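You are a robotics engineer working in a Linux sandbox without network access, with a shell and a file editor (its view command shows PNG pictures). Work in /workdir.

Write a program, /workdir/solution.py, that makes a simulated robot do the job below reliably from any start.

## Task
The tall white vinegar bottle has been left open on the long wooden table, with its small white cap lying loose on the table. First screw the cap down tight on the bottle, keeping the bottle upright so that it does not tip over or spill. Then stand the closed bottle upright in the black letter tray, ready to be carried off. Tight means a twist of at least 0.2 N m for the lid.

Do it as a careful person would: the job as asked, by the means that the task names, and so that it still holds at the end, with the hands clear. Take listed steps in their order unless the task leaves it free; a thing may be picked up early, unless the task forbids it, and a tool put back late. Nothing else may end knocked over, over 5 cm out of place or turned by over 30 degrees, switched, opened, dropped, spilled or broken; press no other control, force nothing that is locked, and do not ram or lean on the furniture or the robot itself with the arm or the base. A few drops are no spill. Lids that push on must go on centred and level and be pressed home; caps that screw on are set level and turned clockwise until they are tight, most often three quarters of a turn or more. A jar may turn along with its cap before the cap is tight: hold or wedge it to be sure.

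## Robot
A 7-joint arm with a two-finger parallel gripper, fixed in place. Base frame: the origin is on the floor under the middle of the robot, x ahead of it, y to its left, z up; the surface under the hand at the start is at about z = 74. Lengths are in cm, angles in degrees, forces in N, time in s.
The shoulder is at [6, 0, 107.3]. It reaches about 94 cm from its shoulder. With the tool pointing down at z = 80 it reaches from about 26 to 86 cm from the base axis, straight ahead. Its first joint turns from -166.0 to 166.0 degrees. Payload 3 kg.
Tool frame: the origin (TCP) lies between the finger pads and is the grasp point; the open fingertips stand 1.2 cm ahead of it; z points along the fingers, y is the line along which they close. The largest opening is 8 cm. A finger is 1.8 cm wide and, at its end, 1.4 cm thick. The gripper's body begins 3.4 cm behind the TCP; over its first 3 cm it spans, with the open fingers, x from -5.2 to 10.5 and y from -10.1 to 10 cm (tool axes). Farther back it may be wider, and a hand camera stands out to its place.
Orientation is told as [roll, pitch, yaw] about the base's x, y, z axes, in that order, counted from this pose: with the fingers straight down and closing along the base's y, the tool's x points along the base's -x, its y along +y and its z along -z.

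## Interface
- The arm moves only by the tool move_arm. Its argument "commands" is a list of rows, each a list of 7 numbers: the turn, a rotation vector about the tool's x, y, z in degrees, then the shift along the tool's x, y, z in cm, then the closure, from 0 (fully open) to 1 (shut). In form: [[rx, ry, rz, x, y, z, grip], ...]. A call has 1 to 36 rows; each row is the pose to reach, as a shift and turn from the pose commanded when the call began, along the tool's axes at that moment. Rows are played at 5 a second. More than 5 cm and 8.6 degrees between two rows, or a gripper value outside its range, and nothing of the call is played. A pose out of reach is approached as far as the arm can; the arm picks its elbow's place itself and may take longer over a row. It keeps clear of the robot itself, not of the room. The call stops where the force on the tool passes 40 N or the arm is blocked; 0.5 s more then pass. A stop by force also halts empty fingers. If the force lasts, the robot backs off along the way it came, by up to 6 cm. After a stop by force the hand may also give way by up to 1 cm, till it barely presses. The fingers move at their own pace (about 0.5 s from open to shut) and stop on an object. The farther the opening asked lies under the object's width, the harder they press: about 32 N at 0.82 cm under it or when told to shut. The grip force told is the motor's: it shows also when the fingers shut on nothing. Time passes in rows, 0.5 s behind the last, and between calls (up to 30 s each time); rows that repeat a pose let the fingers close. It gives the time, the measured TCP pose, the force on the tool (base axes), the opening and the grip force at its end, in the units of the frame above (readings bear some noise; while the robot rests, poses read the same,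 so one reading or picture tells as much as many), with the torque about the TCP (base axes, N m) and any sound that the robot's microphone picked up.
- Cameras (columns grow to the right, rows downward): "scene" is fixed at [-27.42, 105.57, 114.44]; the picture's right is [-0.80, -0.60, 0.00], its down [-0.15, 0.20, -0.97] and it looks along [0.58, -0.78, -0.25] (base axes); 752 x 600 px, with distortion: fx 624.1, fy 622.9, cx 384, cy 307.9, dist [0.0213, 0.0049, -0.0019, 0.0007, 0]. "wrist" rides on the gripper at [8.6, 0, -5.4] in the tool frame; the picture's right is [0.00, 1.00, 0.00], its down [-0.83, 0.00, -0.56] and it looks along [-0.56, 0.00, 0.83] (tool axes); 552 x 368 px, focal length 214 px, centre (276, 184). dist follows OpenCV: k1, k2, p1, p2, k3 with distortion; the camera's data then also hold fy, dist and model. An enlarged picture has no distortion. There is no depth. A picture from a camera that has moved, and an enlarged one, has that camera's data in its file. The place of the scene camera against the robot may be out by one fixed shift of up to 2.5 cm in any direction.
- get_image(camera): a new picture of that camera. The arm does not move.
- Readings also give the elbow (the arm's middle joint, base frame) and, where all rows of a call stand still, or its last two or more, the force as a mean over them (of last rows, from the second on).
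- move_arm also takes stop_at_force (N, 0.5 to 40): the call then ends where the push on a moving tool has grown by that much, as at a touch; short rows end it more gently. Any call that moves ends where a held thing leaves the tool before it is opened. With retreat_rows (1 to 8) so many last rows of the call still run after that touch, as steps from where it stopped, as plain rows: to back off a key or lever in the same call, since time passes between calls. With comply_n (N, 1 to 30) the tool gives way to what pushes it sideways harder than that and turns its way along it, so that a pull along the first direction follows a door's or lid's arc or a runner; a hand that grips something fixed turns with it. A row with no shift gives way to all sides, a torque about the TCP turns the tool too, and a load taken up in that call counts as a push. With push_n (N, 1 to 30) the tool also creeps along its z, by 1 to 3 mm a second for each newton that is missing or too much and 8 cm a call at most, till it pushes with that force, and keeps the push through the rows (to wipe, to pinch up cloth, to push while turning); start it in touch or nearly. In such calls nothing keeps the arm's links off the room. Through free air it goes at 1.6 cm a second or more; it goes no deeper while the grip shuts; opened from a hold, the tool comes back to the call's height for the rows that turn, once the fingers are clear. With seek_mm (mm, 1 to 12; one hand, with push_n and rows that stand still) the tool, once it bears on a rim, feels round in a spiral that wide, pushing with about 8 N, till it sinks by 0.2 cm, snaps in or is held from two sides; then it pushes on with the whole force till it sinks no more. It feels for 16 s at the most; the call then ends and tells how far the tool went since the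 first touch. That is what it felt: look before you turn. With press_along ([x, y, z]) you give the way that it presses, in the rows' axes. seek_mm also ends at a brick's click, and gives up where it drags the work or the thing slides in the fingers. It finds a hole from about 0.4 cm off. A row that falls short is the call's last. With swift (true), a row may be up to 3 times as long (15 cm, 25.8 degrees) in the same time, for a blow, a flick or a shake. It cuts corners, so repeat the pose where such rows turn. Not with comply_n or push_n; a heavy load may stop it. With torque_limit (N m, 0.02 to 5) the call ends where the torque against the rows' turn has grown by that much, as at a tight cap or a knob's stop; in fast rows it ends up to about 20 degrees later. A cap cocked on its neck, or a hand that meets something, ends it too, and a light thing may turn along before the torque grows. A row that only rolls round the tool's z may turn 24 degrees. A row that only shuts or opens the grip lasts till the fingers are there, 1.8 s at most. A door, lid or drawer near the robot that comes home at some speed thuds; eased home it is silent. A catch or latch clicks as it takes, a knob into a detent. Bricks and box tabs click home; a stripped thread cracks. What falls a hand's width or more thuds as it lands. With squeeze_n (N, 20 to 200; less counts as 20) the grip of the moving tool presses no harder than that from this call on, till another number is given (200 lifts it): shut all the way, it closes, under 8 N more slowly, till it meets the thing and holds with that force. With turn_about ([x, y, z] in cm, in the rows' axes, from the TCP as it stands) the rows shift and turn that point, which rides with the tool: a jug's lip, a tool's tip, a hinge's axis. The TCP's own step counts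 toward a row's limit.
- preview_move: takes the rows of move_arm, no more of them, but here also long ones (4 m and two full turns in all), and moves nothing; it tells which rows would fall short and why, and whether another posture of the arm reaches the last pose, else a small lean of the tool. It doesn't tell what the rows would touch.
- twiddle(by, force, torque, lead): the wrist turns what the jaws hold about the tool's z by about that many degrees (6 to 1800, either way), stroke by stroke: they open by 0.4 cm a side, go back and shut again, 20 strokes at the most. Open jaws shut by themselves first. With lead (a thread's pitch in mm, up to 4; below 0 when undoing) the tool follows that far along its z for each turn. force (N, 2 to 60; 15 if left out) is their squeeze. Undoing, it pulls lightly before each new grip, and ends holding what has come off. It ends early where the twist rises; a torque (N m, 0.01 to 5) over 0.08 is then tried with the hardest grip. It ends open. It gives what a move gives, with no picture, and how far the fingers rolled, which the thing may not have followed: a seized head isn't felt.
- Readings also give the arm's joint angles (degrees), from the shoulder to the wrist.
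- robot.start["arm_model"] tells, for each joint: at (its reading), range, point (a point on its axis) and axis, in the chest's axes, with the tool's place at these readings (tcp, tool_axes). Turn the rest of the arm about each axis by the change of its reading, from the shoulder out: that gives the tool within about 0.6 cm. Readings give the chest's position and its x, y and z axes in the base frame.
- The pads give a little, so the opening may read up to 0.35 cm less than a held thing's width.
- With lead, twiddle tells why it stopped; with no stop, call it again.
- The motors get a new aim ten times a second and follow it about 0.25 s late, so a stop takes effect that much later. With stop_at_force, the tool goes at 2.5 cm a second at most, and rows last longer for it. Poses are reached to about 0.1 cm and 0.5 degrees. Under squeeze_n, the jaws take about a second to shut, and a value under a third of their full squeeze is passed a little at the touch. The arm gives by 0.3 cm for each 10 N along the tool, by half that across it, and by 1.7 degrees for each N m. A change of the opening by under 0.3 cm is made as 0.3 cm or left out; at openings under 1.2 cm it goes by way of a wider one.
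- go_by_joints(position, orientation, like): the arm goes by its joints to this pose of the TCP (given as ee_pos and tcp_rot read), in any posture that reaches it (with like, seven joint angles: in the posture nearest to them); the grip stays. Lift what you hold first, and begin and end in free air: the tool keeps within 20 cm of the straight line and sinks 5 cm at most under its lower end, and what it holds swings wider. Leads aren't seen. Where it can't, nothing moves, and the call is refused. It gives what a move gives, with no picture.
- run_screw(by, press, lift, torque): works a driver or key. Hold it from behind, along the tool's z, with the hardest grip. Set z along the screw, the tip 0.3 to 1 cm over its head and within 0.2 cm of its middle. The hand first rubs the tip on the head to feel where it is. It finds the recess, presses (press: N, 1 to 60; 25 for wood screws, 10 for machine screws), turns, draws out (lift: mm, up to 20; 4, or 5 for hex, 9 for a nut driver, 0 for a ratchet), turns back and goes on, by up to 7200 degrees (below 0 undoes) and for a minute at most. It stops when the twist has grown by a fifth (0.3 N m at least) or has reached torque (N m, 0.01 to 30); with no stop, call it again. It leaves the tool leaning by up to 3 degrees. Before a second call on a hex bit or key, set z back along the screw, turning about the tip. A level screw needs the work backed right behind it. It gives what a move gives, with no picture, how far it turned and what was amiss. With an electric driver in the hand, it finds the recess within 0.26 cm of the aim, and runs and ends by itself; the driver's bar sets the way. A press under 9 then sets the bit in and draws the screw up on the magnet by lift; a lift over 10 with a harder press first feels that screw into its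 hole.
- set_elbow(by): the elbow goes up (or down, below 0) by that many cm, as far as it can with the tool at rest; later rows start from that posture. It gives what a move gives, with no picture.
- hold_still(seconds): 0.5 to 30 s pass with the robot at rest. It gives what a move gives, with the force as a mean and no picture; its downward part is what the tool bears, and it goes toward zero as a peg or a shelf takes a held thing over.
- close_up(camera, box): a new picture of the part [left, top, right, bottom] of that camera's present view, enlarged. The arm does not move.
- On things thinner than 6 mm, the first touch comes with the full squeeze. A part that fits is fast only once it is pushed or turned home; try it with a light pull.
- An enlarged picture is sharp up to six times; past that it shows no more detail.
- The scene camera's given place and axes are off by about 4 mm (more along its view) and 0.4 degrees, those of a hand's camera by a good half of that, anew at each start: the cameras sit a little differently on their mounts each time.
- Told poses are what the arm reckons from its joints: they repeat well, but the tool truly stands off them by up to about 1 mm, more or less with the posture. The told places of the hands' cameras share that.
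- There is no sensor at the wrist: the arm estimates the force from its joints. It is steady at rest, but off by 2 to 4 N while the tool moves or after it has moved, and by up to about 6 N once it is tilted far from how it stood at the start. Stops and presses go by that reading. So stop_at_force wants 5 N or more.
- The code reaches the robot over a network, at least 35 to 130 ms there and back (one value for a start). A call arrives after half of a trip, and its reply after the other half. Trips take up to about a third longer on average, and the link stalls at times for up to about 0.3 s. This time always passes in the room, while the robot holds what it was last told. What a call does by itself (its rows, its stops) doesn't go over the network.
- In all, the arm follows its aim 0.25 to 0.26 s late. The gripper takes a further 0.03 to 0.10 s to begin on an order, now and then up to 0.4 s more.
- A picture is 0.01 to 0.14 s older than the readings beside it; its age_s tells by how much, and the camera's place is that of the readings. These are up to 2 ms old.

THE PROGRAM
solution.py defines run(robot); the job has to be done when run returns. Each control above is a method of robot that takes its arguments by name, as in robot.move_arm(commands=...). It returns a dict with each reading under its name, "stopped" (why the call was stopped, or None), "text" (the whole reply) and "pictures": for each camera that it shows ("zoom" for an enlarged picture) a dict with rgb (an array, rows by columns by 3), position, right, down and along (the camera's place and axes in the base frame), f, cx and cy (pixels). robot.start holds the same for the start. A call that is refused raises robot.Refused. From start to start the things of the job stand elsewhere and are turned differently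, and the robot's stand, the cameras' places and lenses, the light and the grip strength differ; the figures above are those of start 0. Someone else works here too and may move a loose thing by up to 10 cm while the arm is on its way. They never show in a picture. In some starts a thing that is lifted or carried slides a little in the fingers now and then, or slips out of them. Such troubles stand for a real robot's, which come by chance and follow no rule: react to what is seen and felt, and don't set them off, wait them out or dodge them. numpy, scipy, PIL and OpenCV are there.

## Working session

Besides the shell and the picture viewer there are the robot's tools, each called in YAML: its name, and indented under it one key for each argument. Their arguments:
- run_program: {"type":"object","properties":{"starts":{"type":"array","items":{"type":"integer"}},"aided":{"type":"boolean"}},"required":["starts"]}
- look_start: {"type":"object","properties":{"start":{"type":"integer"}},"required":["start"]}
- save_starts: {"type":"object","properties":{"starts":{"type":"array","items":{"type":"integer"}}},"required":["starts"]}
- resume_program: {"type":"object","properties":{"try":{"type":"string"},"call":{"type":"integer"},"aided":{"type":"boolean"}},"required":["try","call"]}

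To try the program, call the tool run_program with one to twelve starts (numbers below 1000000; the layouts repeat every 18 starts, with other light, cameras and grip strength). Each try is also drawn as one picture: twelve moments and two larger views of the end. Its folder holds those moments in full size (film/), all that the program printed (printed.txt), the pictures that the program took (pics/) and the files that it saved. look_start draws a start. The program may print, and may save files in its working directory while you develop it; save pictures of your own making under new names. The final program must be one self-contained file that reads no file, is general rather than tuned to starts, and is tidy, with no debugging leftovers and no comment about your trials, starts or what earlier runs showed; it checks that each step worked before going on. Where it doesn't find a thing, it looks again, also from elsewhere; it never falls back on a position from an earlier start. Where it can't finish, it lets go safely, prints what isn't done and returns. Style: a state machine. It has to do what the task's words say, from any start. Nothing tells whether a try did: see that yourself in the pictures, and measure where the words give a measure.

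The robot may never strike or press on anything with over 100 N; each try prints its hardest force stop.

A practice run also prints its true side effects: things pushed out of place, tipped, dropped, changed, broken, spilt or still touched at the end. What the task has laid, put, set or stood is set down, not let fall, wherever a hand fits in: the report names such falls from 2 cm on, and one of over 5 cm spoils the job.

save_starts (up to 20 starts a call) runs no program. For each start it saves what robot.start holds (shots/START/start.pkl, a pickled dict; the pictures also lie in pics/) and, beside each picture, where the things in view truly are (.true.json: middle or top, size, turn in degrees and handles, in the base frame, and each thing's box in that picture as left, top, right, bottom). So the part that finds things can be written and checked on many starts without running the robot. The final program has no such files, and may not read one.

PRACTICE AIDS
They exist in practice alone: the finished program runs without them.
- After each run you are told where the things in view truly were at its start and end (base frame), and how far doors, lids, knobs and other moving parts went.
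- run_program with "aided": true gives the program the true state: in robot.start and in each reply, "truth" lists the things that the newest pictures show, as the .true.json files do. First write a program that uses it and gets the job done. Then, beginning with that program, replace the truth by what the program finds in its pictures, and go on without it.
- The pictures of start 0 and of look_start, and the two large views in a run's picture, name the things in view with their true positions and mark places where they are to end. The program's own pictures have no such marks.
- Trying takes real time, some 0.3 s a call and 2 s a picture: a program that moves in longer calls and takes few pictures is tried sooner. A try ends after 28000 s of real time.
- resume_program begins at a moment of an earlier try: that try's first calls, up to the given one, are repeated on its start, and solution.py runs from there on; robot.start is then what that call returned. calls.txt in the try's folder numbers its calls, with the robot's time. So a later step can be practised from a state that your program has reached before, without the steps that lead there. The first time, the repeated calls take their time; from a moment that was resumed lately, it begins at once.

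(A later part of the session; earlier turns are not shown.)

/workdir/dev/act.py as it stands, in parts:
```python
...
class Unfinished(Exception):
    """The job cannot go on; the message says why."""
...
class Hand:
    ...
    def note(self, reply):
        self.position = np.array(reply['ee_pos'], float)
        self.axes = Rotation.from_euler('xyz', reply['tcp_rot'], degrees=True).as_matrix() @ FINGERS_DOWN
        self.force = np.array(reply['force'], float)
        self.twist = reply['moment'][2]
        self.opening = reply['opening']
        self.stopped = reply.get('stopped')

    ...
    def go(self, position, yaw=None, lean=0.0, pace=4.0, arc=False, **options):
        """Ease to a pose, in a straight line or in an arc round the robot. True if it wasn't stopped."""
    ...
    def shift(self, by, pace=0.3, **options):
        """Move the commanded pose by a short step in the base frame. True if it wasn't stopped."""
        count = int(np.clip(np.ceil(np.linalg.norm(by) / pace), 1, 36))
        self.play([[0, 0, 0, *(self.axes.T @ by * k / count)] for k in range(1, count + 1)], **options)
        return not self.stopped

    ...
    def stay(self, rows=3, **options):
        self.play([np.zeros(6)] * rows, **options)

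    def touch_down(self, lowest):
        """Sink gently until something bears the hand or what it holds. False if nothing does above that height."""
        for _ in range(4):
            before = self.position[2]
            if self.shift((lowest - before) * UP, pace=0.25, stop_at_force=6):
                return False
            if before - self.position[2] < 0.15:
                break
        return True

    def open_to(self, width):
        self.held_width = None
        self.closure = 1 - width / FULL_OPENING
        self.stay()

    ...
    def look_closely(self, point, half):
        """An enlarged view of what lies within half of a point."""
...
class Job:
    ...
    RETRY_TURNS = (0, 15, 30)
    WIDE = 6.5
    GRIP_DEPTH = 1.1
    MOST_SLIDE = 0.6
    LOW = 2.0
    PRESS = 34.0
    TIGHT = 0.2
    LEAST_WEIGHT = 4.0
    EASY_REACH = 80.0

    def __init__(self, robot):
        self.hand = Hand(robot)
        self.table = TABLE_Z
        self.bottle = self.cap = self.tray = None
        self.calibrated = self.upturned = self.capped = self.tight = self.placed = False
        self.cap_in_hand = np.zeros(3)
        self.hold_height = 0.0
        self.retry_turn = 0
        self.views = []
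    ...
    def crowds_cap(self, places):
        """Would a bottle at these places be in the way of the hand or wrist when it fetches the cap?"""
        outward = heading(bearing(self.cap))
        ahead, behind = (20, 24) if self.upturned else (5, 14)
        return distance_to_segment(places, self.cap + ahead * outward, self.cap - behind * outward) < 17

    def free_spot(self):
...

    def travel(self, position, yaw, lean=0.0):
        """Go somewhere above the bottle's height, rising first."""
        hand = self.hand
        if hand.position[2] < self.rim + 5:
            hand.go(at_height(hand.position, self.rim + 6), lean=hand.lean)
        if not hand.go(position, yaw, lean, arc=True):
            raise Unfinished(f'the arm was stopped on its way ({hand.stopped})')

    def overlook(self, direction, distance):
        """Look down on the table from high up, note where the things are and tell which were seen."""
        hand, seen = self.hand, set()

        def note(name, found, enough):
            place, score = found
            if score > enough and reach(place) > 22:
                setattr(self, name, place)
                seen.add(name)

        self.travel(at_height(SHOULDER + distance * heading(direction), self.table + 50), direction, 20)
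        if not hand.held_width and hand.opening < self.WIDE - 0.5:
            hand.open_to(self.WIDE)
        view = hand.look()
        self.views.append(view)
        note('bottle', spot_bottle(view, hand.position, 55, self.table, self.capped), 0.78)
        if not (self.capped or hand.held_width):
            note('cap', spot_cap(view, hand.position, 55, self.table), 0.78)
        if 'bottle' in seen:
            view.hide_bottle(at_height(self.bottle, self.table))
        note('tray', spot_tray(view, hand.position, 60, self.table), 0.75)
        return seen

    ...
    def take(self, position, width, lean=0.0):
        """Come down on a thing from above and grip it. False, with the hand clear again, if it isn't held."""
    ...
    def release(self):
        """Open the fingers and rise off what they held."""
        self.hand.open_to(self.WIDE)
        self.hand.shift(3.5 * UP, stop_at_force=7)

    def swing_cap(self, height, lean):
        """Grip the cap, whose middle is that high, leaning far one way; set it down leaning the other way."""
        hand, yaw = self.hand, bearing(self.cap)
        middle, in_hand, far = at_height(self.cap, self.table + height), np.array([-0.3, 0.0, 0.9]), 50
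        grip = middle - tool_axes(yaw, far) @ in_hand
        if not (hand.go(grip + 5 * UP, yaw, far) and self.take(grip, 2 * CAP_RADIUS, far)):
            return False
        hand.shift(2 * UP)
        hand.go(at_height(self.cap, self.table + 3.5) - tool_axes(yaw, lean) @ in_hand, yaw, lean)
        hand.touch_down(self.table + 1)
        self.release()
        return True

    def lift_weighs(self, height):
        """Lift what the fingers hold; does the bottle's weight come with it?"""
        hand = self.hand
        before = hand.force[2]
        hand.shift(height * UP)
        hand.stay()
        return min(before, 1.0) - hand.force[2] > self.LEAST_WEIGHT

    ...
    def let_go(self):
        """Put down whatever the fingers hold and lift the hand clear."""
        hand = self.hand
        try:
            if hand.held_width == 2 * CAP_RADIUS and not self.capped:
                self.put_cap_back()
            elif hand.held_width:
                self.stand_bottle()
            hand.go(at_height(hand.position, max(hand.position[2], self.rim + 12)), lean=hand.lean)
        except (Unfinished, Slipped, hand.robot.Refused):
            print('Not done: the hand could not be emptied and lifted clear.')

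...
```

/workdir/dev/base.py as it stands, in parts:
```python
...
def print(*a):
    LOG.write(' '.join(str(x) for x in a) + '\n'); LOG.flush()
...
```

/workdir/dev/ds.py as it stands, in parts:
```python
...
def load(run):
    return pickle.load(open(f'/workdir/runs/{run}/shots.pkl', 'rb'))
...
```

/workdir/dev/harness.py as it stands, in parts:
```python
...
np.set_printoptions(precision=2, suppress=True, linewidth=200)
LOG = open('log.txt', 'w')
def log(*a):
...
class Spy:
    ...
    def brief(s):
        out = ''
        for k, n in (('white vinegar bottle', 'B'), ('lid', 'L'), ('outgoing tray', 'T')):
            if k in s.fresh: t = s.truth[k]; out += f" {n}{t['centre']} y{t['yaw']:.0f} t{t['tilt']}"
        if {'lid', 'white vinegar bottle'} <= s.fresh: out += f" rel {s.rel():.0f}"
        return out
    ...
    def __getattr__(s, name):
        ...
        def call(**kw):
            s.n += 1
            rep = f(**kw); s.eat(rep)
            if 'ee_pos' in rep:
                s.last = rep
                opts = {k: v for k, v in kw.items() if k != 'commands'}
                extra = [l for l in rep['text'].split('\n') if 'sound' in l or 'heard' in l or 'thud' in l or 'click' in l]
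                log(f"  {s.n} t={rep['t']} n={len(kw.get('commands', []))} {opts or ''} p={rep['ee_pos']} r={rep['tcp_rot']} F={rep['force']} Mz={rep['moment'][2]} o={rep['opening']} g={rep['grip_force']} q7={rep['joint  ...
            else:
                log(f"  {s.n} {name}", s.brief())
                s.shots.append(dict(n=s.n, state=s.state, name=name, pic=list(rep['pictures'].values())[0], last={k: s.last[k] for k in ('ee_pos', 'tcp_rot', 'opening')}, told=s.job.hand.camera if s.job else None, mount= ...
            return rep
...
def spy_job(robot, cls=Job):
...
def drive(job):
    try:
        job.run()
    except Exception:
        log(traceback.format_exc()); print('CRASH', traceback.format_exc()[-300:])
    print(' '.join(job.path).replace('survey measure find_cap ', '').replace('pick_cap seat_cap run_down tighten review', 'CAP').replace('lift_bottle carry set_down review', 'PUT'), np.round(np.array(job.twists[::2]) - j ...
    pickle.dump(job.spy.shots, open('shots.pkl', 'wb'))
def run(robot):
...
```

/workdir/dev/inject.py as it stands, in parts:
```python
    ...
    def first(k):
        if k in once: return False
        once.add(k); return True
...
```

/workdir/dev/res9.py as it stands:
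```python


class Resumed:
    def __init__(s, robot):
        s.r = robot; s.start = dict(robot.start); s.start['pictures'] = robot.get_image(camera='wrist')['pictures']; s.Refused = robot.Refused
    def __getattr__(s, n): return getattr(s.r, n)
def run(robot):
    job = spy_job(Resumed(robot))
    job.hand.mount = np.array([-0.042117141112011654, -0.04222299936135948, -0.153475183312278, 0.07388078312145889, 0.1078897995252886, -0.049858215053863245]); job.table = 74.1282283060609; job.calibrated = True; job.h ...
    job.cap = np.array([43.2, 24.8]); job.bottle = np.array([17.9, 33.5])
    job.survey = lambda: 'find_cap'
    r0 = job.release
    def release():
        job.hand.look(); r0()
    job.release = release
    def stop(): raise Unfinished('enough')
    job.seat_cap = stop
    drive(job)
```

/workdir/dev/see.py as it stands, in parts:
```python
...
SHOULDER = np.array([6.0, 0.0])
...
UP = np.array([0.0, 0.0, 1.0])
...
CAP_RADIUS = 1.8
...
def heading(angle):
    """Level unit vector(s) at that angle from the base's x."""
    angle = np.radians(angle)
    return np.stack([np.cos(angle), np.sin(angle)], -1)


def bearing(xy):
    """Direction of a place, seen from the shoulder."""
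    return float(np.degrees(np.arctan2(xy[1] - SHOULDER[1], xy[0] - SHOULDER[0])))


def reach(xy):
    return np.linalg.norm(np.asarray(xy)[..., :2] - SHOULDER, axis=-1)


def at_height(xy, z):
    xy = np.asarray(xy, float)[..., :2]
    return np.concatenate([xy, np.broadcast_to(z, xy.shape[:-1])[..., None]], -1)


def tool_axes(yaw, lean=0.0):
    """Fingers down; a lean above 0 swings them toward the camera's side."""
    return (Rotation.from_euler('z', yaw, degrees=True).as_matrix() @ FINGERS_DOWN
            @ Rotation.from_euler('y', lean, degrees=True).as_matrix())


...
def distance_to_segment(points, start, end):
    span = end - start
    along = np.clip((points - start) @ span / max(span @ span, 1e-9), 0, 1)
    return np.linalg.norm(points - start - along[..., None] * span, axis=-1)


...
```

View /workdir/runs/024_start9/film.png

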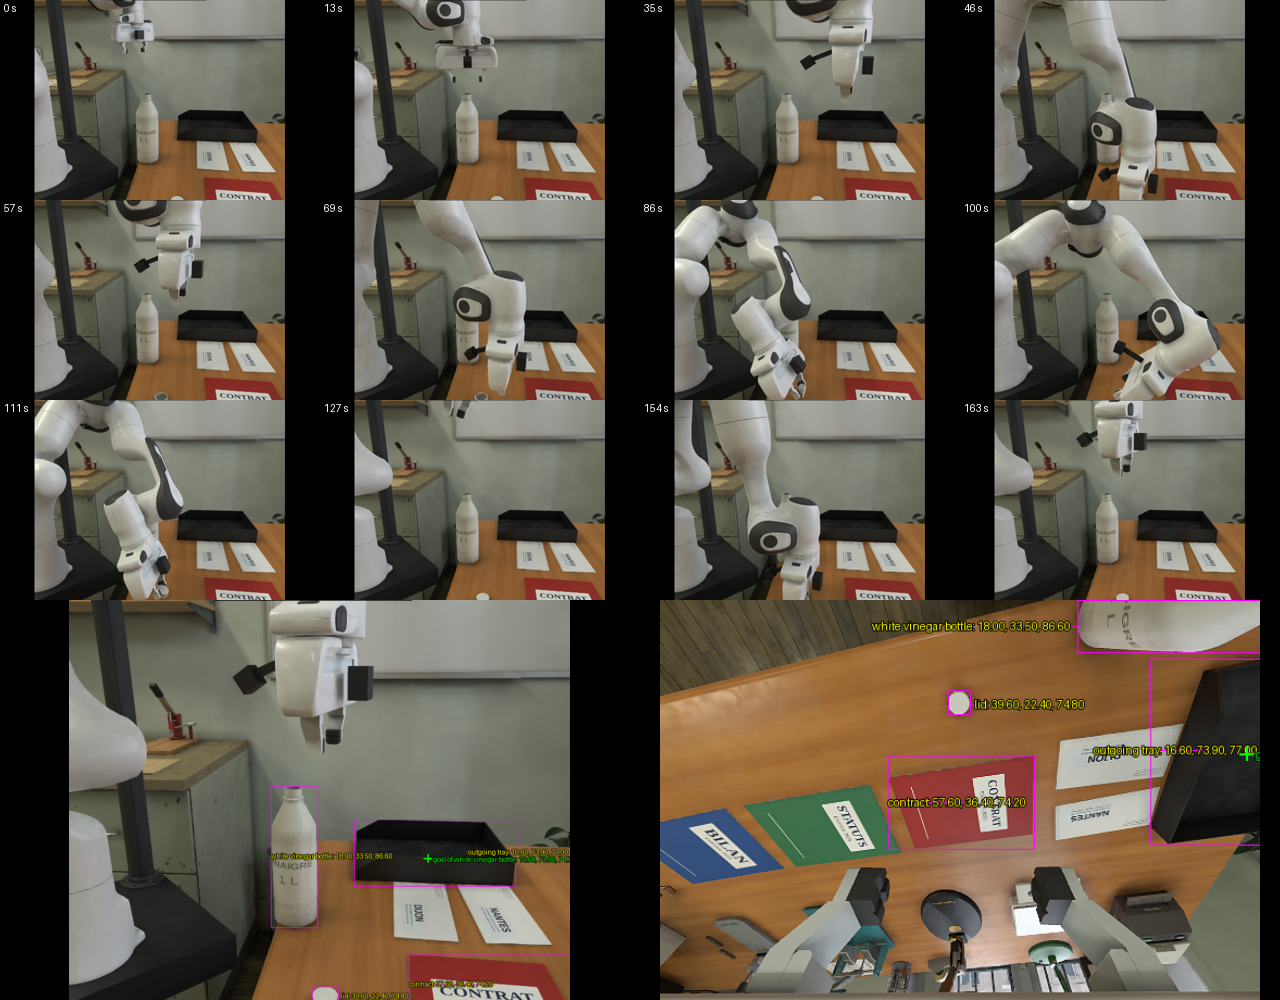

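```bash
cd /workdir/dev && python3 - <<'EOF'
s=open('act.py').read()
def rep(a,b):
    global s
    assert s.count(a)==1,(a,s.count(a))
    s=s.replace(a,b)
rep("def touch_down(self, lowest):","def touch_down(self, lowest, pace=0.25):")
rep("self.shift((lowest - before) * UP, pace=0.25, stop_at_force=6)","self.shift((lowest - before) * UP, pace, stop_at_force=6)")
rep("hand.touch_down(self.table + 1)\n","hand.touch_down(self.table + 1, pace=0.1)\n")
open('act.py','w').write(s)
h=open('harness.py').read()
h=h.replace("""q7={rep['joint angles'][6]}\"""","""q7={rep['joint angles'][6]}\"""")
h=h.replace("                s.last = rep\n","                s.last = rep; JOINTS.append((s.n, s.state, rep['joint angles'], rep['elbow'], rep['ee_pos']))\n")
h=h.replace("LOG = open('log.txt', 'w')","LOG = open('log.txt', 'w'); JOINTS = []")
h=h.replace("    pickle.dump(job.spy.shots","    pickle.dump(JOINTS, open('joints.pkl', 'wb'))\n    pickle.dump(job.spy.shots")
open('harness.py','w').write(h)
EOF
cat > inject3.py <<'EOF'

def run(robot):
    job = spy_job(robot)
    g0 = job.seat_cap; done = []
    def seat_cap():
        if done: return g0()
        done.append(1); h = job.hand
        yaw = bearing(job.cap); L = job.cap.copy()
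        h.go(at_height(L, job.table + 14), yaw)
        h.go(at_height(L, job.table + 14), yaw, 50)
        h.open_to(6.5); h.stay(5)
        h.go(at_height(L, job.table + 16), yaw)
        h.look_closely(at_height(L, job.table), 14)
        print('dropped', job.spy.brief())
        return 'find_cap'
    job.seat_cap = seat_cap
    def stop(): raise Unfinished('enough')
    job.run_down = stop
    job.let_go = lambda: None
    drive(job)
EOF
cat see.py act.py harness.py res9.py > ../solution.py
```

```text
(no output)
```

resume_program:
  try: "023_start9"
  call: 33
  aided: true

```text
start 9: the program ran to its end; ended at 172 s after 64 calls; force stops 0; side effects: none; picture: runs/025_start9/film.png
truly, at the start (base frame, cm): white vinegar bottle middle [18.0, 33.5, 86.6], turned 36.0 degrees; outgoing tray middle [16.6, 73.9, 77.0], turned -45.0 degrees
truly, at the end (base frame, cm): white vinegar bottle middle [18.0, 33.5, 86.6], turned 36.0 degrees; outgoing tray middle [16.6, 73.9, 77.0], turned -45.0 degrees; lid middle [39.6, 22.4, 74.8], turned -65.0 degrees; contract middle [57.6, 36.4, 74.2], turned 43.0 degrees
Stopping: enough.
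Not done: the cap is not known to be screwed down tight.
Not done: the bottle is not known to stand in the tray.
find_cap pick_cap turn_cap find_cap pick_cap let_go put_cap_back []
```

```bash
cd /workdir/dev && cat > fk.py <<'EOF'
import pickle,sys,numpy as np
from scipy.spatial.transform import Rotation as R
np.set_printoptions(precision=0,suppress=True,linewidth=200)
m=pickle.load(open('/workdir/shots/0/start.pkl','rb'))['arm_model']
def fk(q):
    P=np.array(m['point']+[m['tcp']],float); A=np.array(m['axis'],float)
    for i in range(7):
        r=R.from_rotvec(A[i]/np.linalg.norm(A[i])*(q[i]-m['at'][i]),degrees=True)
        P[i+1:]=P[i]+r.apply(P[i+1:]-P[i]); A[i+1:]=r.apply(A[i+1:]) if i<6 else A[i+1:]
    return P+[0,0,107.28]
J=pickle.load(open(f'/workdir/runs/{sys.argv[1]}/joints.pkl','rb'))
last=None
for n,st,q,e,p in J:
    if st!='turn_cap' or (last is not None and np.abs(np.array(q)-last).max()<6): continue
    last=np.array(q); P=fk(q); b=np.arctan2(p[1],p[0]-6); M=np.array([[np.cos(b),np.sin(b),0],[-np.sin(b),np.cos(b),0],[0,0,1]])
    f=lambda x:M@(x-[p[0],p[1],0])
    print(n,np.array(q),'elbow',f(P[3]),'wrist',f(P[5]),'j7',f(P[6]),'tcp',f(P[7]))
EOF
python3 fk.py $(ls ../runs | tail -1)
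```

```text
12 [ 52.  34. -18. 117.   8.  81.  -7.] elbow [-17.   5. 129.] wrist [ 10.   1. 101.] j7 [ 8. -0. 87.] tcp [ 0. -0. 81.]
14 [ 52.  41. -18. 114.  11.  77.  -8.] elbow [-14.   6. 126.] wrist [10.  1. 96.] j7 [ 8.  0. 82.] tcp [ 0.  0. 76.]
19 [129.  61. -64. 156. 147.  44. -90.] elbow [-34.  30. 119.] wrist [-12.   9.  95.] j7 [-6. -0. 86.] tcp [ 0.  0. 78.]
26 [ 93.  61. -64. 114.  39.  96. -34.] elbow [-19.  21. 120.] wrist [ 11.   5. 101.] j7 [ 8.  0. 88.] tcp [ 0.  0. 82.]
34 [122.  52. -64. 153. 128.  36. -84.] elbow [-31.  27. 124.] wrist [-9.  9. 97.] j7 [-4. -0. 87.] tcp [ 0. -0. 78.]
```

```bash
cd /workdir/dev && python3 - <<'EOF'
s=open('act.py').read()
def rep(a,b):
    global s
    assert s.count(a)==1,(a,s.count(a))
    s=s.replace(a,b)
rep("""        ahead, behind = (20, 24) if self.upturned else (5, 14)
        return distance_to_segment(places, self.cap + ahead * outward, self.cap - behind * outward) < 17
""","""        berth = 23 if self.upturned else 17
        return distance_to_segment(places, self.cap + 5 * outward, self.cap - 14 * outward) < berth
""")
open('act.py','w').write(s)
EOF
cat see.py act.py harness.py inject3.py > ../solution.py
```

```text
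(no output)
```

run_program:
  starts: [0,1,2,3,5,7,12,16,14,15]
  aided: true

```text
start 0: the program ran to its end; ended at 121 s after 63 calls; force stops 0; side effects: vinegar/cap on the floor; picture: runs/026_start0/film.png
truly, at the start (base frame, cm): white vinegar bottle middle [12.3, 34.1, 86.6], turned -58.0 degrees; outgoing tray middle [14.3, 64.5, 77.0], turned -45.0 degrees; lid middle [43.1, 17.7, 74.8], turned -45.0 degrees; contract middle [55.3, 27.0, 74.2], turned 43.0 degrees
truly, at the end (base frame, cm): white vinegar bottle middle [12.3, 34.1, 86.6], turned -58.0 degrees; outgoing tray middle [14.3, 64.5, 77.0], turned -45.0 degrees
dropped  B[12.3, 34.1, 86.6] y-58 t0 T[14.3, 64.5, 77.0] y-45 t0
Stopping: cannot see the cap.
Not done: the cap is not known to be screwed down tight.
Not done: the bottle is not known to stand in the tray.
pick_cap find_cap []

start 1: the program ran to its end; ended at 239 s after 150 calls; force stops 0; side effects: none; picture: runs/026_start1/film.png
truly, at the start (base frame, cm): white vinegar bottle middle [29.5, 35.9, 86.6], turned 109.0 degrees; outgoing tray middle [17.6, 74.9, 77.0], turned -45.0 degrees
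truly, at the end (base frame, cm): white vinegar bottle middle [21.5, 39.9, 86.6], turned 106.0 degrees; outgoing tray middle [17.6, 74.9, 77.0], turned -45.0 degrees; lid middle [36.3, 19.9, 74.8], turned -76.0 degrees; contract middle [58.6, 37.4, 74.2], turned 43.0 degrees; letter middle [32.4, 55.1, 74.1], turned -48.0 degrees
dropped 
Stopping: cannot see the bottle.
Not done: the cap is not known to be screwed down tight.
Not done: the bottle is not known to stand in the tray.
make_room find_cap pick_cap find_cap pick_cap make_room find_cap pick_cap turn_cap find_cap []

start 2: the program ran to its end; ended at 256 s after 141 calls; force stops 0; side effects: vinegar/cap is still touched; picture: runs/026_start2/film.png
truly, at the start (base frame, cm): white vinegar bottle middle [36.8, 23.3, 86.6], turned -97.0 degrees; outgoing tray middle [25.0, 81.6, 77.0], turned -43.0 degrees
truly, at the end (base frame, cm): white vinegar bottle middle [23.8, 42.0, 86.7], turned -82.0 degrees; outgoing tray middle [25.0, 81.6, 77.0], turned -43.0 degrees; lid middle [23.7, 42.0, 99.2], turned 140.0 degrees; letter middle [43.5, 57.6, 74.1], turned -48.0 degrees
dropped  B[28.3, 37.7, 86.6] y-75 t0 L[39.1, 23.0, 74.8] y-65 t180 T[25.0, 81.6, 77.0] y-43 t0 rel 10
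Stopping: enough.
Not done: the cap is not known to be screwed down tight.
Not done: the bottle is not known to stand in the tray.
make_room find_cap pick_cap find_cap pick_cap make_room find_cap pick_cap turn_cap find_cap pick_cap seat_cap []

start 3: the program ran to its end; ended at 217 s after 127 calls; force stops 0; side effects: vinegar/cap is still touched; picture: runs/026_start3/film.png
truly, at the start (base frame, cm): white vinegar bottle middle [27.6, 30.5, 86.6], turned -51.0 degrees; outgoing tray middle [33.8, 77.3, 77.0], turned -51.0 degrees
truly, at the end (base frame, cm): white vinegar bottle middle [27.8, 37.2, 86.7], turned -46.0 degrees; outgoing tray middle [33.8, 77.3, 77.0], turned -51.0 degrees; lid middle [27.9, 37.2, 99.2], turned -148.0 degrees; letter middle [50.5, 50.6, 74.1], turned -48.0 degrees
dropped 
Stopping: enough.
Not done: the cap is not known to be screwed down tight.
Not done: the bottle is not known to stand in the tray.
pick_cap find_cap pick_cap make_room find_cap pick_cap turn_cap find_cap pick_cap seat_cap []

start 5: the program ran to its end; ended at 186 s after 120 calls; force stops 0; side effects: none; picture: runs/026_start5/film.png
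truly, at the start (base frame, cm): white vinegar bottle middle [48.2, 6.4, 86.6], turned 57.0 degrees; outgoing tray middle [22.6, 65.7, 77.0], turned -45.0 degrees
truly, at the end (base frame, cm): white vinegar bottle middle [65.6, 0.9, 86.6], turned 48.0 degrees; outgoing tray middle [22.6, 65.7, 77.0], turned -45.0 degrees; lid middle [42.3, 14.4, 74.8], turned -27.0 degrees; contract middle [63.6, 28.2, 74.2], turned 43.0 degrees; letter middle [37.4, 45.9, 74.1], turned -48.0 degrees
dropped  B[65.6, 0.9, 86.6] y48 t0 L[41.8, 14.3, 74.8] y-91 t180 T[22.6, 65.7, 77.0] y-45 t0 rel -139
Stopping: cannot see the cap.
Not done: the cap is not known to be screwed down tight.
Not done: the bottle is not known to stand in the tray.
make_room find_cap pick_cap find_cap pick_cap turn_cap find_cap []

start 7: the program ran to its end; ended at 140 s after 84 calls; force stops 0; side effects: vinegar/cap is still touched; picture: runs/026_start7/film.png
truly, at the start (base frame, cm): white vinegar bottle middle [68.4, 27.7, 86.6], turned -64.0 degrees; outgoing tray middle [36.0, 79.2, 77.0], turned -45.0 degrees
truly, at the end (base frame, cm): white vinegar bottle middle [71.1, 9.7, 86.7], turned -79.0 degrees; outgoing tray middle [36.0, 79.2, 77.0], turned -45.0 degrees; lid middle [71.1, 9.7, 99.1], turned 115.0 degrees; contract middle [77.1, 41.7, 74.2], turned 43.0 degrees
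dropped  B[71.2, 9.7, 86.6] y-79 t0 L[52.2, 20.7, 74.8] y-45 t0 T[36.0, 79.2, 77.0] y-45 t0 rel 34
Stopping: enough.
Not done: the cap is not known to be screwed down tight.
Not done: the bottle is not known to stand in the tray.
make_room find_cap pick_cap find_cap pick_cap seat_cap []

start 12: the program ran to its end; ended at 204 s after 126 calls; force stops 0; side effects: vinegar/cap is still touched; picture: runs/026_start12/film.png
truly, at the start (base frame, cm): white vinegar bottle middle [26.4, 44.8, 86.6], turned 28.0 degrees; outgoing tray middle [22.0, 84.0, 77.0], turned -45.0 degrees; lid middle [46.7, 28.3, 74.8], turned -45.0 degrees
truly, at the end (base frame, cm): white vinegar bottle middle [26.3, 44.8, 86.7], turned 28.0 degrees; outgoing tray middle [22.0, 84.0, 77.0], turned -45.0 degrees; lid middle [26.3, 44.8, 99.2], turned 142.0 degrees; letter middle [36.9, 64.2, 74.1], turned -48.0 degrees; letter middle [47.1, 74.5, 74.1], turned -43.0 degrees; contract middle [63.1, 46.6, 74.2], turned 43.0 degrees
dropped  B[26.4, 44.8, 86.6] y28 t0 L[39.4, 23.1, 74.8] y-64 t180 T[22.0, 84.0, 77.0] y-45 t0 rel -92
Stopping: enough.
Not done: the cap is not known to be screwed down tight.
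Not done: the bottle is not known to stand in the tray.
pick_cap find_cap pick_cap turn_cap find_cap pick_cap seat_cap []

start 16: the program ran to its end; ended at 188 s after 123 calls; force stops 0; side effects: none; picture: runs/026_start16/film.png
truly, at the start (base frame, cm): white vinegar bottle middle [24.7, 34.3, 86.6], turned 29.0 degrees; outgoing tray middle [19.0, 76.2, 77.0], turned -45.0 degrees; lid middle [46.7, 28.3, 74.8], turned -45.0 degrees
truly, at the end (base frame, cm): white vinegar bottle middle [20.8, 44.4, 86.6], turned 39.0 degrees; outgoing tray middle [19.0, 76.2, 77.0], turned -45.0 degrees; lid middle [38.6, 22.9, 74.8], turned -43.0 degrees; contract middle [60.0, 38.7, 74.2], turned 43.0 degrees
dropped  B[24.7, 34.3, 86.6] y29 t0 L[38.8, 23.4, 74.8] y-88 t180 T[19.0, 76.2, 77.0] y-45 t0 rel -117
Stopping: cannot see the cap.
Not done: the cap is not known to be screwed down tight.
Not done: the bottle is not known to stand in the tray.
pick_cap find_cap pick_cap make_room find_cap pick_cap turn_cap recover find_cap []

start 14: the program ran to its end; ended at 238 s after 145 calls; force stops 0; side effects: none; picture: runs/026_start14/film.png
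truly, at the start (base frame, cm): white vinegar bottle middle [36.9, 26.9, 86.6], turned -80.0 degrees; outgoing tray middle [18.2, 68.4, 77.0], turned -45.0 degrees
truly, at the end (base frame, cm): white vinegar bottle middle [24.5, 37.3, 86.6], turned -72.0 degrees; outgoing tray middle [18.2, 68.4, 77.0], turned -45.0 degrees; lid middle [39.1, 17.5, 74.8], turned -46.0 degrees; contract middle [59.3, 31.0, 74.2], turned 43.0 degrees; letter middle [33.1, 48.6, 74.1], turned -48.0 degrees
dropped  B[29.5, 32.8, 86.6] y-66 t0 L[39.0, 17.2, 74.8] y-80 t180 T[18.2, 68.4, 77.0] y-45 t0 rel -14
Stopping: cannot see the cap.
Not done: the cap is not known to be screwed down tight.
Not done: the bottle is not known to stand in the tray.
make_room find_cap pick_cap find_cap pick_cap make_room find_cap pick_cap turn_cap find_cap []

start 15: the program ran to its end; ended at 464 s after 280 calls; force stops 0; side effects: vinegar/cap is still touched; picture: runs/026_start15/film.png
truly, at the start (base frame, cm): white vinegar bottle middle [54.6, 31.4, 86.6], turned -148.0 degrees; outgoing tray middle [29.9, 78.4, 77.0], turned -48.0 degrees
truly, at the end (base frame, cm): white vinegar bottle middle [36.2, 44.6, 86.7], turned -170.0 degrees; outgoing tray middle [29.9, 78.4, 77.0], turned -48.0 degrees; lid middle [36.2, 44.6, 99.2], turned -140.0 degrees; letter middle [46.0, 55.2, 74.1], turned -48.0 degrees; letter middle [56.2, 65.4, 74.1], turned -43.0 degrees; contract middle [72.1, 37.5, 74.2], turned 43.0 degrees
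dropped  B[40.9, 40.9, 86.6] y-146 t0 L[41.5, 19.8, 74.8] y-73 t180 T[29.9, 78.4, 77.0] y-48 t0 rel 73
Stopping: enough.
Not done: the cap is not known to be screwed down tight.
Not done: the bottle is not known to stand in the tray.
make_room recover find_cap make_room find_cap pick_cap find_cap pick_cap make_room find_cap pick_cap turn_cap find_cap pick_cap seat_cap recover find_cap pick_cap turn_cap find_cap pick_cap seat_cap []
```

```bash
cd /workdir/dev && for s in 1 5 14; do echo == $s; sed -n '/STATE turn_cap/,$p' ../runs/026_start$s/log.txt | grep -E "L\[|STATE|HELP|stopped|END" | cut -c1-190 | head -9;  sed -n '/END turn_cap/,$p' ../runs/026_start$s/log.txt | cut -c1-170 | sed -n 3,7p; done; python3 fk.py 026_start1
```

```text
== 1
STATE turn_cap
  100 t=164.4 n=32 {'stop_at_force': 6} p=[35.52, 19.54, 76.47] r=[0.0, -35.4, 33.6] F=[1.8, -1.5, 1.2] Mz=0.22 o=3.43 g=32.1 q7=-98.5 stopped in row 20: the force on the tool changed by as 
  101 t=165.6 n=14 {'stop_at_force': 6} p=[35.5, 19.54, 76.47] r=[0.0, -35.4, 33.6] F=[1.2, -1.2, 1.0] Mz=0.22 o=3.43 g=32.5 q7=-98.5 stopped in row 3: the force on the tool changed by as mu
  104 close_up  B[21.5, 39.9, 86.6] y106 t0 L[35.4, 20.9, 75.8] y-56 t90 T[17.6, 74.9, 77.0] y-45 t0 rel -162
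  111 t=190.5 n=33 {'stop_at_force': 6} p=[35.55, 19.54, 76.17] r=[0.2, -25.0, 33.7] F=[1.8, -0.4, -0.4] Mz=0.21 o=3.46 g=32.0 q7=-95.2 stopped in row 25: the force on the tool changed by as
  112 t=191.7 n=11 {'stop_at_force': 6} p=[35.59, 19.54, 76.14] r=[0.2, -25.0, 33.7] F=[0.6, -0.4, -1.2] Mz=0.22 o=3.46 g=32.4 q7=-95.2 stopped in row 3: the force on the tool changed by as 
  END turn_cap -> find_cap bottle [21.33 39.98] cap [36.14 19.97] tray [17.5  74.49 46.12] table 74.08
STATE find_cap
  117 get_image  B[21.5, 39.9, 86.6] y106 t0 L[36.3, 19.9, 74.8] y-76 t0 T[17.6, 74.9, 77.0] y-45 t0 rel 178
  115 t=197.8 n=11  p=[35.6, 19.62, 90.55] r=[-0.2, -24.8, 33.7] F=[0.9, -0.7, -0.4] Mz=-0.04 o=6.47 g=0.1 q7=-66.4 
  116 t=198.6 n=14  p=[35.6, 19.66, 90.51] r=[-0.2, -24.9, 33.8] F=[1.1, -0.8, -0.1] Mz=-0.04 o=6.47 g=0.0 q7=-66.7 
  117 get_image  B[21.5, 39.9, 86.6] y106 t0 L[36.3, 19.9, 74.8] y-76 t0 T[17.6, 74.9, 77.0] y-45 t0 rel 178
  HELP overlook {'cap'}
  118 t=201.0 n=7  p=[35.6, 19.66, 90.51] r=[-0.2, -24.9, 33.8] F=[1.1, -0.8, -0.2] Mz=-0.03 o=6.47 g=0.2 q7=-66.7 
== 5
STATE turn_cap
  75 t=126.2 n=31 {'stop_at_force': 6} p=[41.01, 14.11, 76.47] r=[-0.2, -35.1, 21.8] F=[0.2, 1.2, 0.2] Mz=-0.35 o=3.47 g=34.6 q7=-95.9 stopped in row 19: the force on the tool changed by as 
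  76 t=127.5 n=16 {'stop_at_force': 6} p=[41.0, 14.11, 76.47] r=[-0.2, -35.1, 21.7] F=[0.3, 1.9, -0.3] Mz=-0.3 o=3.47 g=35.2 q7=-95.9 stopped in row 3: the force on the tool changed by as mu
  79 close_up  B[65.6, 0.9, 86.6] y48 t0 L[41.8, 13.7, 75.8] y-68 t90 T[22.6, 65.7, 77.0] y-45 t0 rel -116
  86 t=151.7 n=32 {'stop_at_force': 6} p=[41.16, 14.15, 76.16] r=[0.1, -24.8, 21.8] F=[0.4, 1.0, 1.2] Mz=-0.2 o=3.43 g=35.3 q7=-91.7 stopped in row 23: the force on the tool changed by as mu
  87 t=152.9 n=12 {'stop_at_force': 6} p=[41.15, 14.14, 76.16] r=[0.1, -24.8, 21.8] F=[0.3, 0.7, 0.5] Mz=-0.14 o=3.43 g=35.4 q7=-91.7 stopped in row 3: the force on the tool changed by as mu
  END turn_cap -> find_cap bottle [65.46  0.9 ] cap [41.75 14.35] tray [22.61 65.46 45.53] table 73.96
STATE find_cap
  92 get_image  B[65.6, 0.9, 86.6] y48 t0 L[42.3, 14.4, 74.8] y-27 t0 T[22.6, 65.7, 77.0] y-45 t0 rel -75
  90 t=160.5 n=11  p=[41.14, 14.1, 103.46] r=[0.1, -24.9, 21.9] F=[0.6, 0.2, 0.1] Mz=-0.27 o=6.44 g=0.2 q7=-162.2 
  91 t=161.2 n=10  p=[41.14, 14.09, 103.48] r=[0.1, -24.8, 21.8] F=[0.7, 0.2, 0.1] Mz=-0.27 o=6.44 g=0.0 q7=-162.3 
  92 get_image  B[65.6, 0.9, 86.6] y48 t0 L[42.3, 14.4, 74.8] y-27 t0 T[22.6, 65.7, 77.0] y-45 t0 rel -75
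  HELP overlook {'bottle'}
  93 t=162.8 n=3  p=[41.09, 14.07, 103.64] r=[0.1, -25.5, 21.8] F=[0.7, 0.4, 0.3] Mz=-0.05 o=6.44 g=0.1 q7=-161.4 
== 14
STATE turn_cap
  99 t=168.7 n=32 {'stop_at_force': 6} p=[38.29, 16.91, 76.48] r=[-0.2, -34.8, 27.6] F=[-0.2, -0.2, -0.4] Mz=0.17 o=3.45 g=28.0 q7=-101.5 stopped in row 21: the force on the tool changed by 
  100 t=170.0 n=14 {'stop_at_force': 6} p=[38.27, 16.9, 76.48] r=[-0.2, -34.8, 27.6] F=[-0.5, -0.6, -0.7] Mz=0.15 o=3.45 g=27.6 q7=-101.5 stopped in row 3: the force on the tool changed by a
  103 close_up  B[24.5, 37.3, 86.6] y-72 t0 L[38.9, 17.2, 75.8] y-63 t90 T[18.2, 68.4, 77.0] y-45 t0 rel 9
  110 t=195.4 n=33 {'stop_at_force': 6} p=[38.33, 16.94, 76.12] r=[0.3, -24.9, 27.4] F=[0.6, 0.1, -0.7] Mz=0.22 o=3.45 g=27.7 q7=-98.3 stopped in row 26: the force on the tool changed by as 
  111 t=196.7 n=10 {'stop_at_force': 6} p=[38.31, 16.94, 76.13] r=[0.3, -24.9, 27.4] F=[0.4, 0.0, 0.2] Mz=0.25 o=3.45 g=27.8 q7=-98.4 stopped in row 3: the force on the tool changed by as mu
  END turn_cap -> find_cap bottle [24.54 37.37] cap [38.95 17.24] tray [18.3  68.09 45.28] table 74.14
STATE find_cap
  116 get_image  B[24.5, 37.3, 86.6] y-72 t0 L[39.1, 17.5, 74.8] y-46 t0 T[18.2, 68.4, 77.0] y-45 t0 rel 26
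  114 t=205.6 n=11  p=[38.28, 16.94, 103.56] r=[-0.2, -25.4, 27.7] F=[0.7, -0.8, -2.6] Mz=0.13 o=6.46 g=0.2 q7=-160.8 
  115 t=206.5 n=11  p=[38.3, 16.92, 103.6] r=[-0.1, -25.5, 27.6] F=[0.4, -0.5, -1.4] Mz=0.11 o=6.46 g=0.2 q7=-160.9 
  116 get_image  B[24.5, 37.3, 86.6] y-72 t0 L[39.1, 17.5, 74.8] y-46 t0 T[18.2, 68.4, 77.0] y-45 t0 rel 26
  HELP overlook set()
  117 t=208.5 n=3  p=[38.27, 16.9, 103.79] r=[-0.1, -25.5, 27.6] F=[-0.6, -0.6, -1.2] Mz=0.09 o=6.46 g=0.0 q7=-160.9 
94 [ 50.  29. -17. 125.   7.  77.  -6.] elbow [-15.   4. 131.] wrist [ 10.   1. 101.] j7 [ 8. -0. 87.] tcp [ 0. -0. 81.]
96 [ 50.  37. -16. 123.   9.  73.  -8.] elbow [-12.   5. 128.] wrist [10.  1. 96.] j7 [ 8. -0. 82.] tcp [-0. -0. 76.]
99 [130.  54. -64. 162. 153.  41. -98.] elbow [-32.  29. 123.] wrist [-11.   9.  96.] j7 [-6. -0. 86.] tcp [-0. -0. 78.]
105 [ 95.  54. -62. 123.  35.  91. -32.] elbow [-17.  21. 123.] wrist [ 11.   5. 101.] j7 [ 8. -0. 88.] tcp [ 0. -0. 82.]
110 [122.  43. -64. 158. 134.  32. -94.] elbow [-28.  24. 128.] wrist [-8.  9. 97.] j7 [-4. -0. 87.] tcp [-0. -0. 78.]
```

```bash
cd /workdir/dev && sed -n '/STATE turn_cap/,$p' ../runs/026_start16/log.txt | cut -c1-190 | head -36; grep -B3 -m2 "STATE recover" ../runs/026_start15/log.txt | cut -c1-190
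```

```text
STATE turn_cap
  74 t=115.1 n=12  p=[39.12, 23.67, 80.53] r=[0.1, 50.0, 35.5] F=[1.3, 1.1, -0.4] Mz=0.31 o=6.5 g=0.0 q7=0.5 
  75 t=116.2 n=3  p=[39.1, 23.68, 78.31] r=[0.1, 50.0, 35.5] F=[-0.2, 0.0, 1.2] Mz=0.22 o=6.5 g=0.0 q7=0.6 
  76 t=118.0 n=6  p=[39.17, 23.62, 75.49] r=[0.1, 50.0, 35.5] F=[-1.6, 0.4, 1.4] Mz=0.47 o=6.5 g=0.0 q7=0.6 
  77 t=119.2 n=3  p=[39.1, 23.72, 75.53] r=[0.1, 50.0, 35.5] F=[-1.1, 0.5, 1.1] Mz=0.46 o=6.5 g=0.1 q7=0.7 
  78 t=120.3 n=3  p=[39.14, 23.67, 75.53] r=[-0.7, 50.0, 34.9] F=[-0.9, 0.1, 0.6] Mz=0.39 o=6.5 g=0.1 q7=1.1 
  79 t=121.7 n=3  p=[39.15, 23.65, 75.52] r=[-0.7, 50.0, 34.9] F=[-0.9, 0.2, 0.5] Mz=0.41 o=3.45 g=29.4 q7=1.1 
  80 t=123.6 n=7  p=[39.16, 23.66, 77.49] r=[-0.7, 50.0, 34.9] F=[-0.1, -0.2, -1.6] Mz=0.29 o=3.45 g=29.1 q7=1.1 
  81 t=129.5 n=19  p=[38.12, 22.95, 77.94] r=[0.0, -34.8, 35.5] F=[-1.8, 0.4, 0.6] Mz=-0.16 o=3.45 g=28.6 q7=-99.2 
  82 t=133.9 n=31 {'stop_at_force': 6} p=[38.06, 22.94, 76.36] r=[0.0, -34.7, 35.5] F=[-2.3, -0.6, 1.6] Mz=-0.02 o=3.45 g=29.2 q7=-99.6 stopped in row 19: the force on the tool changed by as
  83 t=135.2 n=15 {'stop_at_force': 6} p=[38.07, 22.93, 76.36] r=[0.0, -34.8, 35.5] F=[-1.9, -1.0, 1.3] Mz=-0.02 o=3.45 g=29.3 q7=-99.6 stopped in row 3: the force on the tool changed by as 
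  84 t=136.5 n=3  p=[38.07, 22.93, 76.36] r=[0.0, -34.8, 35.5] F=[-1.6, -0.9, 1.0] Mz=-0.02 o=6.45 g=0.0 q7=-99.6 
  85 t=139.5 n=12 {'stop_at_force': 7} p=[38.17, 22.98, 79.86] r=[0.0, -34.7, 35.5] F=[-1.4, -0.9, -1.0] Mz=-0.35 o=6.45 g=0.0 q7=-98.3 
  86 close_up  B[20.8, 44.4, 86.6] y39 t0 L[37.8, 23.9, 75.8] y-54 t90 T[19.0, 76.2, 77.0] y-45 t0 rel -93
  87 t=143.7 n=18  p=[39.08, 23.63, 81.49] r=[-0.1, 49.8, 35.8] F=[-1.8, 0.1, 0.3] Mz=0.38 o=6.45 g=0.1 q7=-30.0 
  88 t=144.9 n=3  p=[39.13, 23.7, 79.25] r=[0.7, 50.1, 36.4] F=[-0.4, -0.6, 0.6] Mz=0.33 o=6.45 g=0.1 q7=-30.7 
  89 t=146.7 n=6  p=[39.15, 23.68, 76.59] r=[-0.1, 50.1, 35.7] F=[0.5, -0.3, 1.5] Mz=0.65 o=6.45 g=0.0 q7=-30.2 
  90 t=148.2 n=3  p=[39.15, 23.68, 76.6] r=[-0.1, 50.1, 35.7] F=[0.5, -0.3, 1.6] Mz=0.63 o=3.45 g=28.8 q7=-30.2 
  91 t=150.2 n=7  p=[39.11, 23.67, 78.58] r=[-0.1, 50.0, 35.7] F=[0.1, -1.1, -1.4] Mz=0.37 o=3.45 g=29.5 q7=-30.4 
  92 t=153.9 n=17  p=[38.2, 23.01, 78.05] r=[-0.1, -25.1, 35.6] F=[1.2, -0.2, 0.9] Mz=-0.05 o=0.0 g=22.6 q7=-94.0 stopped in row 17: the held thing left the tool; the commanded pose is now t
STATE recover
  93 t=155.5 n=3  p=[38.21, 23.01, 78.06] r=[-0.1, -25.1, 35.6] F=[1.3, -0.2, 0.9] Mz=-0.05 o=6.47 g=0.1 q7=-93.9 
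  94 t=158.4 n=12 {'stop_at_force': 7} p=[38.14, 23.03, 81.56] r=[-0.1, -25.1, 35.6] F=[-0.2, 0.5, -2.6] Mz=-0.17 o=6.47 g=0.1 q7=-91.9 
  END recover -> find_cap bottle [20.66 44.53] cap [38.73 23.39] tray [18.98 76.41 45.56] table 73.89
STATE find_cap
  95 t=161.9 n=10  p=[38.17, 22.98, 103.69] r=[-0.2, -25.7, 35.7] F=[0.7, -0.8, -1.2] Mz=0.11 o=6.47 g=0.1 q7=-162.3 
  96 t=162.7 n=11  p=[38.17, 22.99, 103.68] r=[-0.2, -25.7, 35.7] F=[0.5, -0.7, -1.1] Mz=0.1 o=6.47 g=0.0 q7=-162.3 
  97 get_image  B[20.8, 44.4, 86.6] y39 t0 L[38.6, 22.9, 74.8] y-43 t0 T[19.0, 76.2, 77.0] y-45 t0 rel -82
  HELP overlook set()
  98 t=164.6 n=3  p=[38.16, 22.98, 103.9] r=[-0.2, -25.6, 35.7] F=[0.7, -1.0, -1.4] Mz=0.08 o=6.47 g=0.1 q7=-162.4 
  99 t=165.4 n=11  p=[38.17, 22.98, 103.9] r=[-0.2, -25.7, 35.7] F=[0.7, -0.9, -1.5] Mz=0.08 o=6.47 g=0.1 q7=-162.4 
  100 get_image  B[20.8, 44.4, 86.6] y39 t0 L[38.6, 22.9, 74.8] y-43 t0 T[19.0, 76.2, 77.0] y-45 t0 rel -82
  HELP overlook set()
  101 t=167.5 n=3  p=[38.15, 22.97, 104.32] r=[0.4, -26.2, 35.5] F=[0.3, -0.5, -0.8] Mz=0.07 o=6.47 g=0.1 q7=-162.6 
  102 t=168.3 n=11  p=[38.21, 23.04, 104.4] r=[0.4, -26.6, 35.5] F=[-1.1, -0.2, -1.3] Mz=0.07 o=6.47 g=0.1 q7=-162.3 
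  103 get_image  B[20.8, 44.4, 86.6] y39 t0 L[38.6, 22.9, 74.8] y-43 t0 T[19.0, 76.2, 77.0] y-45 t0 rel -82
  29 t=47.2 n=6  p=[54.57, 31.44, 99.26] r=[0.6, 0.0, 32.7] F=[-0.5, 0.3, 1.6] Mz=0.1 o=6.5 g=0.1 q7=4.0 
  30 t=48.6 n=3  p=[54.59, 31.44, 99.28] r=[0.3, 0.2, 32.7] F=[0.4, -1.3, 0.4] Mz=-0.04 o=2.99 g=38.2 q7=4.3 
  31 t=50.5 n=5  p=[54.6, 31.49, 100.62] r=[0.3, 0.4, 32.7] F=[-1.0, 1.2, 0.8] Mz=0.07 o=0.0 g=30.0 q7=3.9 stopped in row 5: the held thing left the tool; the commanded pose is now the measu
STATE recover
--
STATE seat_cap
  159 t=273.1 n=11  p=[41.56, 19.47, 105.44] r=[0.1, 0.3, 29.3] F=[0.1, 0.6, -1.4] Mz=0.06 o=3.45 g=37.9 q7=31.0 
  160 t=274.6 n=22  p=[41.79, 20.96, 105.78] r=[0.1, 0.3, 41.9] F=[-1.0, -0.4, 0.4] Mz=0.01 o=0.0 g=28.7 q7=20.8 stopped in row 5: the held thing left the tool; the commanded pose is now the
STATE recover
```

```bash
cd /workdir/dev && python3 - <<'EOF'
s=open('act.py').read()
def rep(a,b):
    global s
    assert s.count(a)==1,(a,s.count(a))
    s=s.replace(a,b)
old=s[s.index("    def swing_cap"):s.index("    def lift_weighs")]
rep(old,'''    def swing_cap(self, height, lean):
        """Grip the cap, whose middle is that high, leaning far one way; set it down leaning the other way."""
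        hand, yaw = self.hand, bearing(self.cap)
        in_hand, far = np.array([-0.3, 0.0, 0.9]), 50
        grip = at_height(self.cap, self.table + height) - tool_axes(yaw, far) @ in_hand
        if not (hand.go(grip + 5 * UP, yaw, far) and self.take(grip, 2 * CAP_RADIUS, far)):
            return False
        self.cap = SHOULDER + max(reach(self.cap), self.NEAREST_SWING) * heading(yaw)
        hand.shift(2 * UP)
        hand.go(at_height(self.cap, self.table + 3.5) - tool_axes(yaw, lean) @ in_hand, yaw, lean)
        hand.touch_down(self.table + 1, pace=0.1)
        hand.open_to(2 * CAP_RADIUS + 0.7)
        self.release()
        return True

''')
rep("    EASY_REACH = 80.0\n","    EASY_REACH = 80.0\n    NEAREST_SWING = 38.0\n")
old=s[s.index("    def travel"):s.index("    def overlook")]
rep(old,'''    def rise(self, height):
        """Lift the hand straight up. Down by the table it is set upright first, or the arm would fold up."""
        hand = self.hand
        if hand.position[2] < self.table + 15 and abs(hand.lean) > 5:
            hand.go(hand.position + UP)
            hand.raise_elbow()
        if hand.position[2] < height - 1:
            hand.go(at_height(hand.position, height), lean=hand.lean)

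    def travel(self, position, yaw, lean=0.0):
        """Go somewhere above the bottle's height, rising first."""
        self.rise(self.rim + 6)
        if not self.hand.go(position, yaw, lean, arc=True):
            raise Unfinished(f'the arm was stopped on its way ({self.hand.stopped})')

''')
rep("            hand.go(at_height(hand.position, max(hand.position[2], self.rim + 12)), lean=hand.lean)\n","            self.rise(self.rim + 12)\n")
rep('''    def touch_down(self''','''    def raise_elbow(self):
        self.note(self.robot.set_elbow(by=20))

    def touch_down(self''')
open('act.py','w').write(s)
EOF
sed -i 's/    def stop(): raise Unfinished(.enough.)//; s/    job.run_down = stop//; s/    job.let_go = lambda: None//' inject3.py
sed -i "s/print('dropped', job.spy.brief())/log('dropped', job.spy.brief())/" inject3.py
cat see.py act.py harness.py inject3.py > ../solution.py
```

```text
(no output)
```

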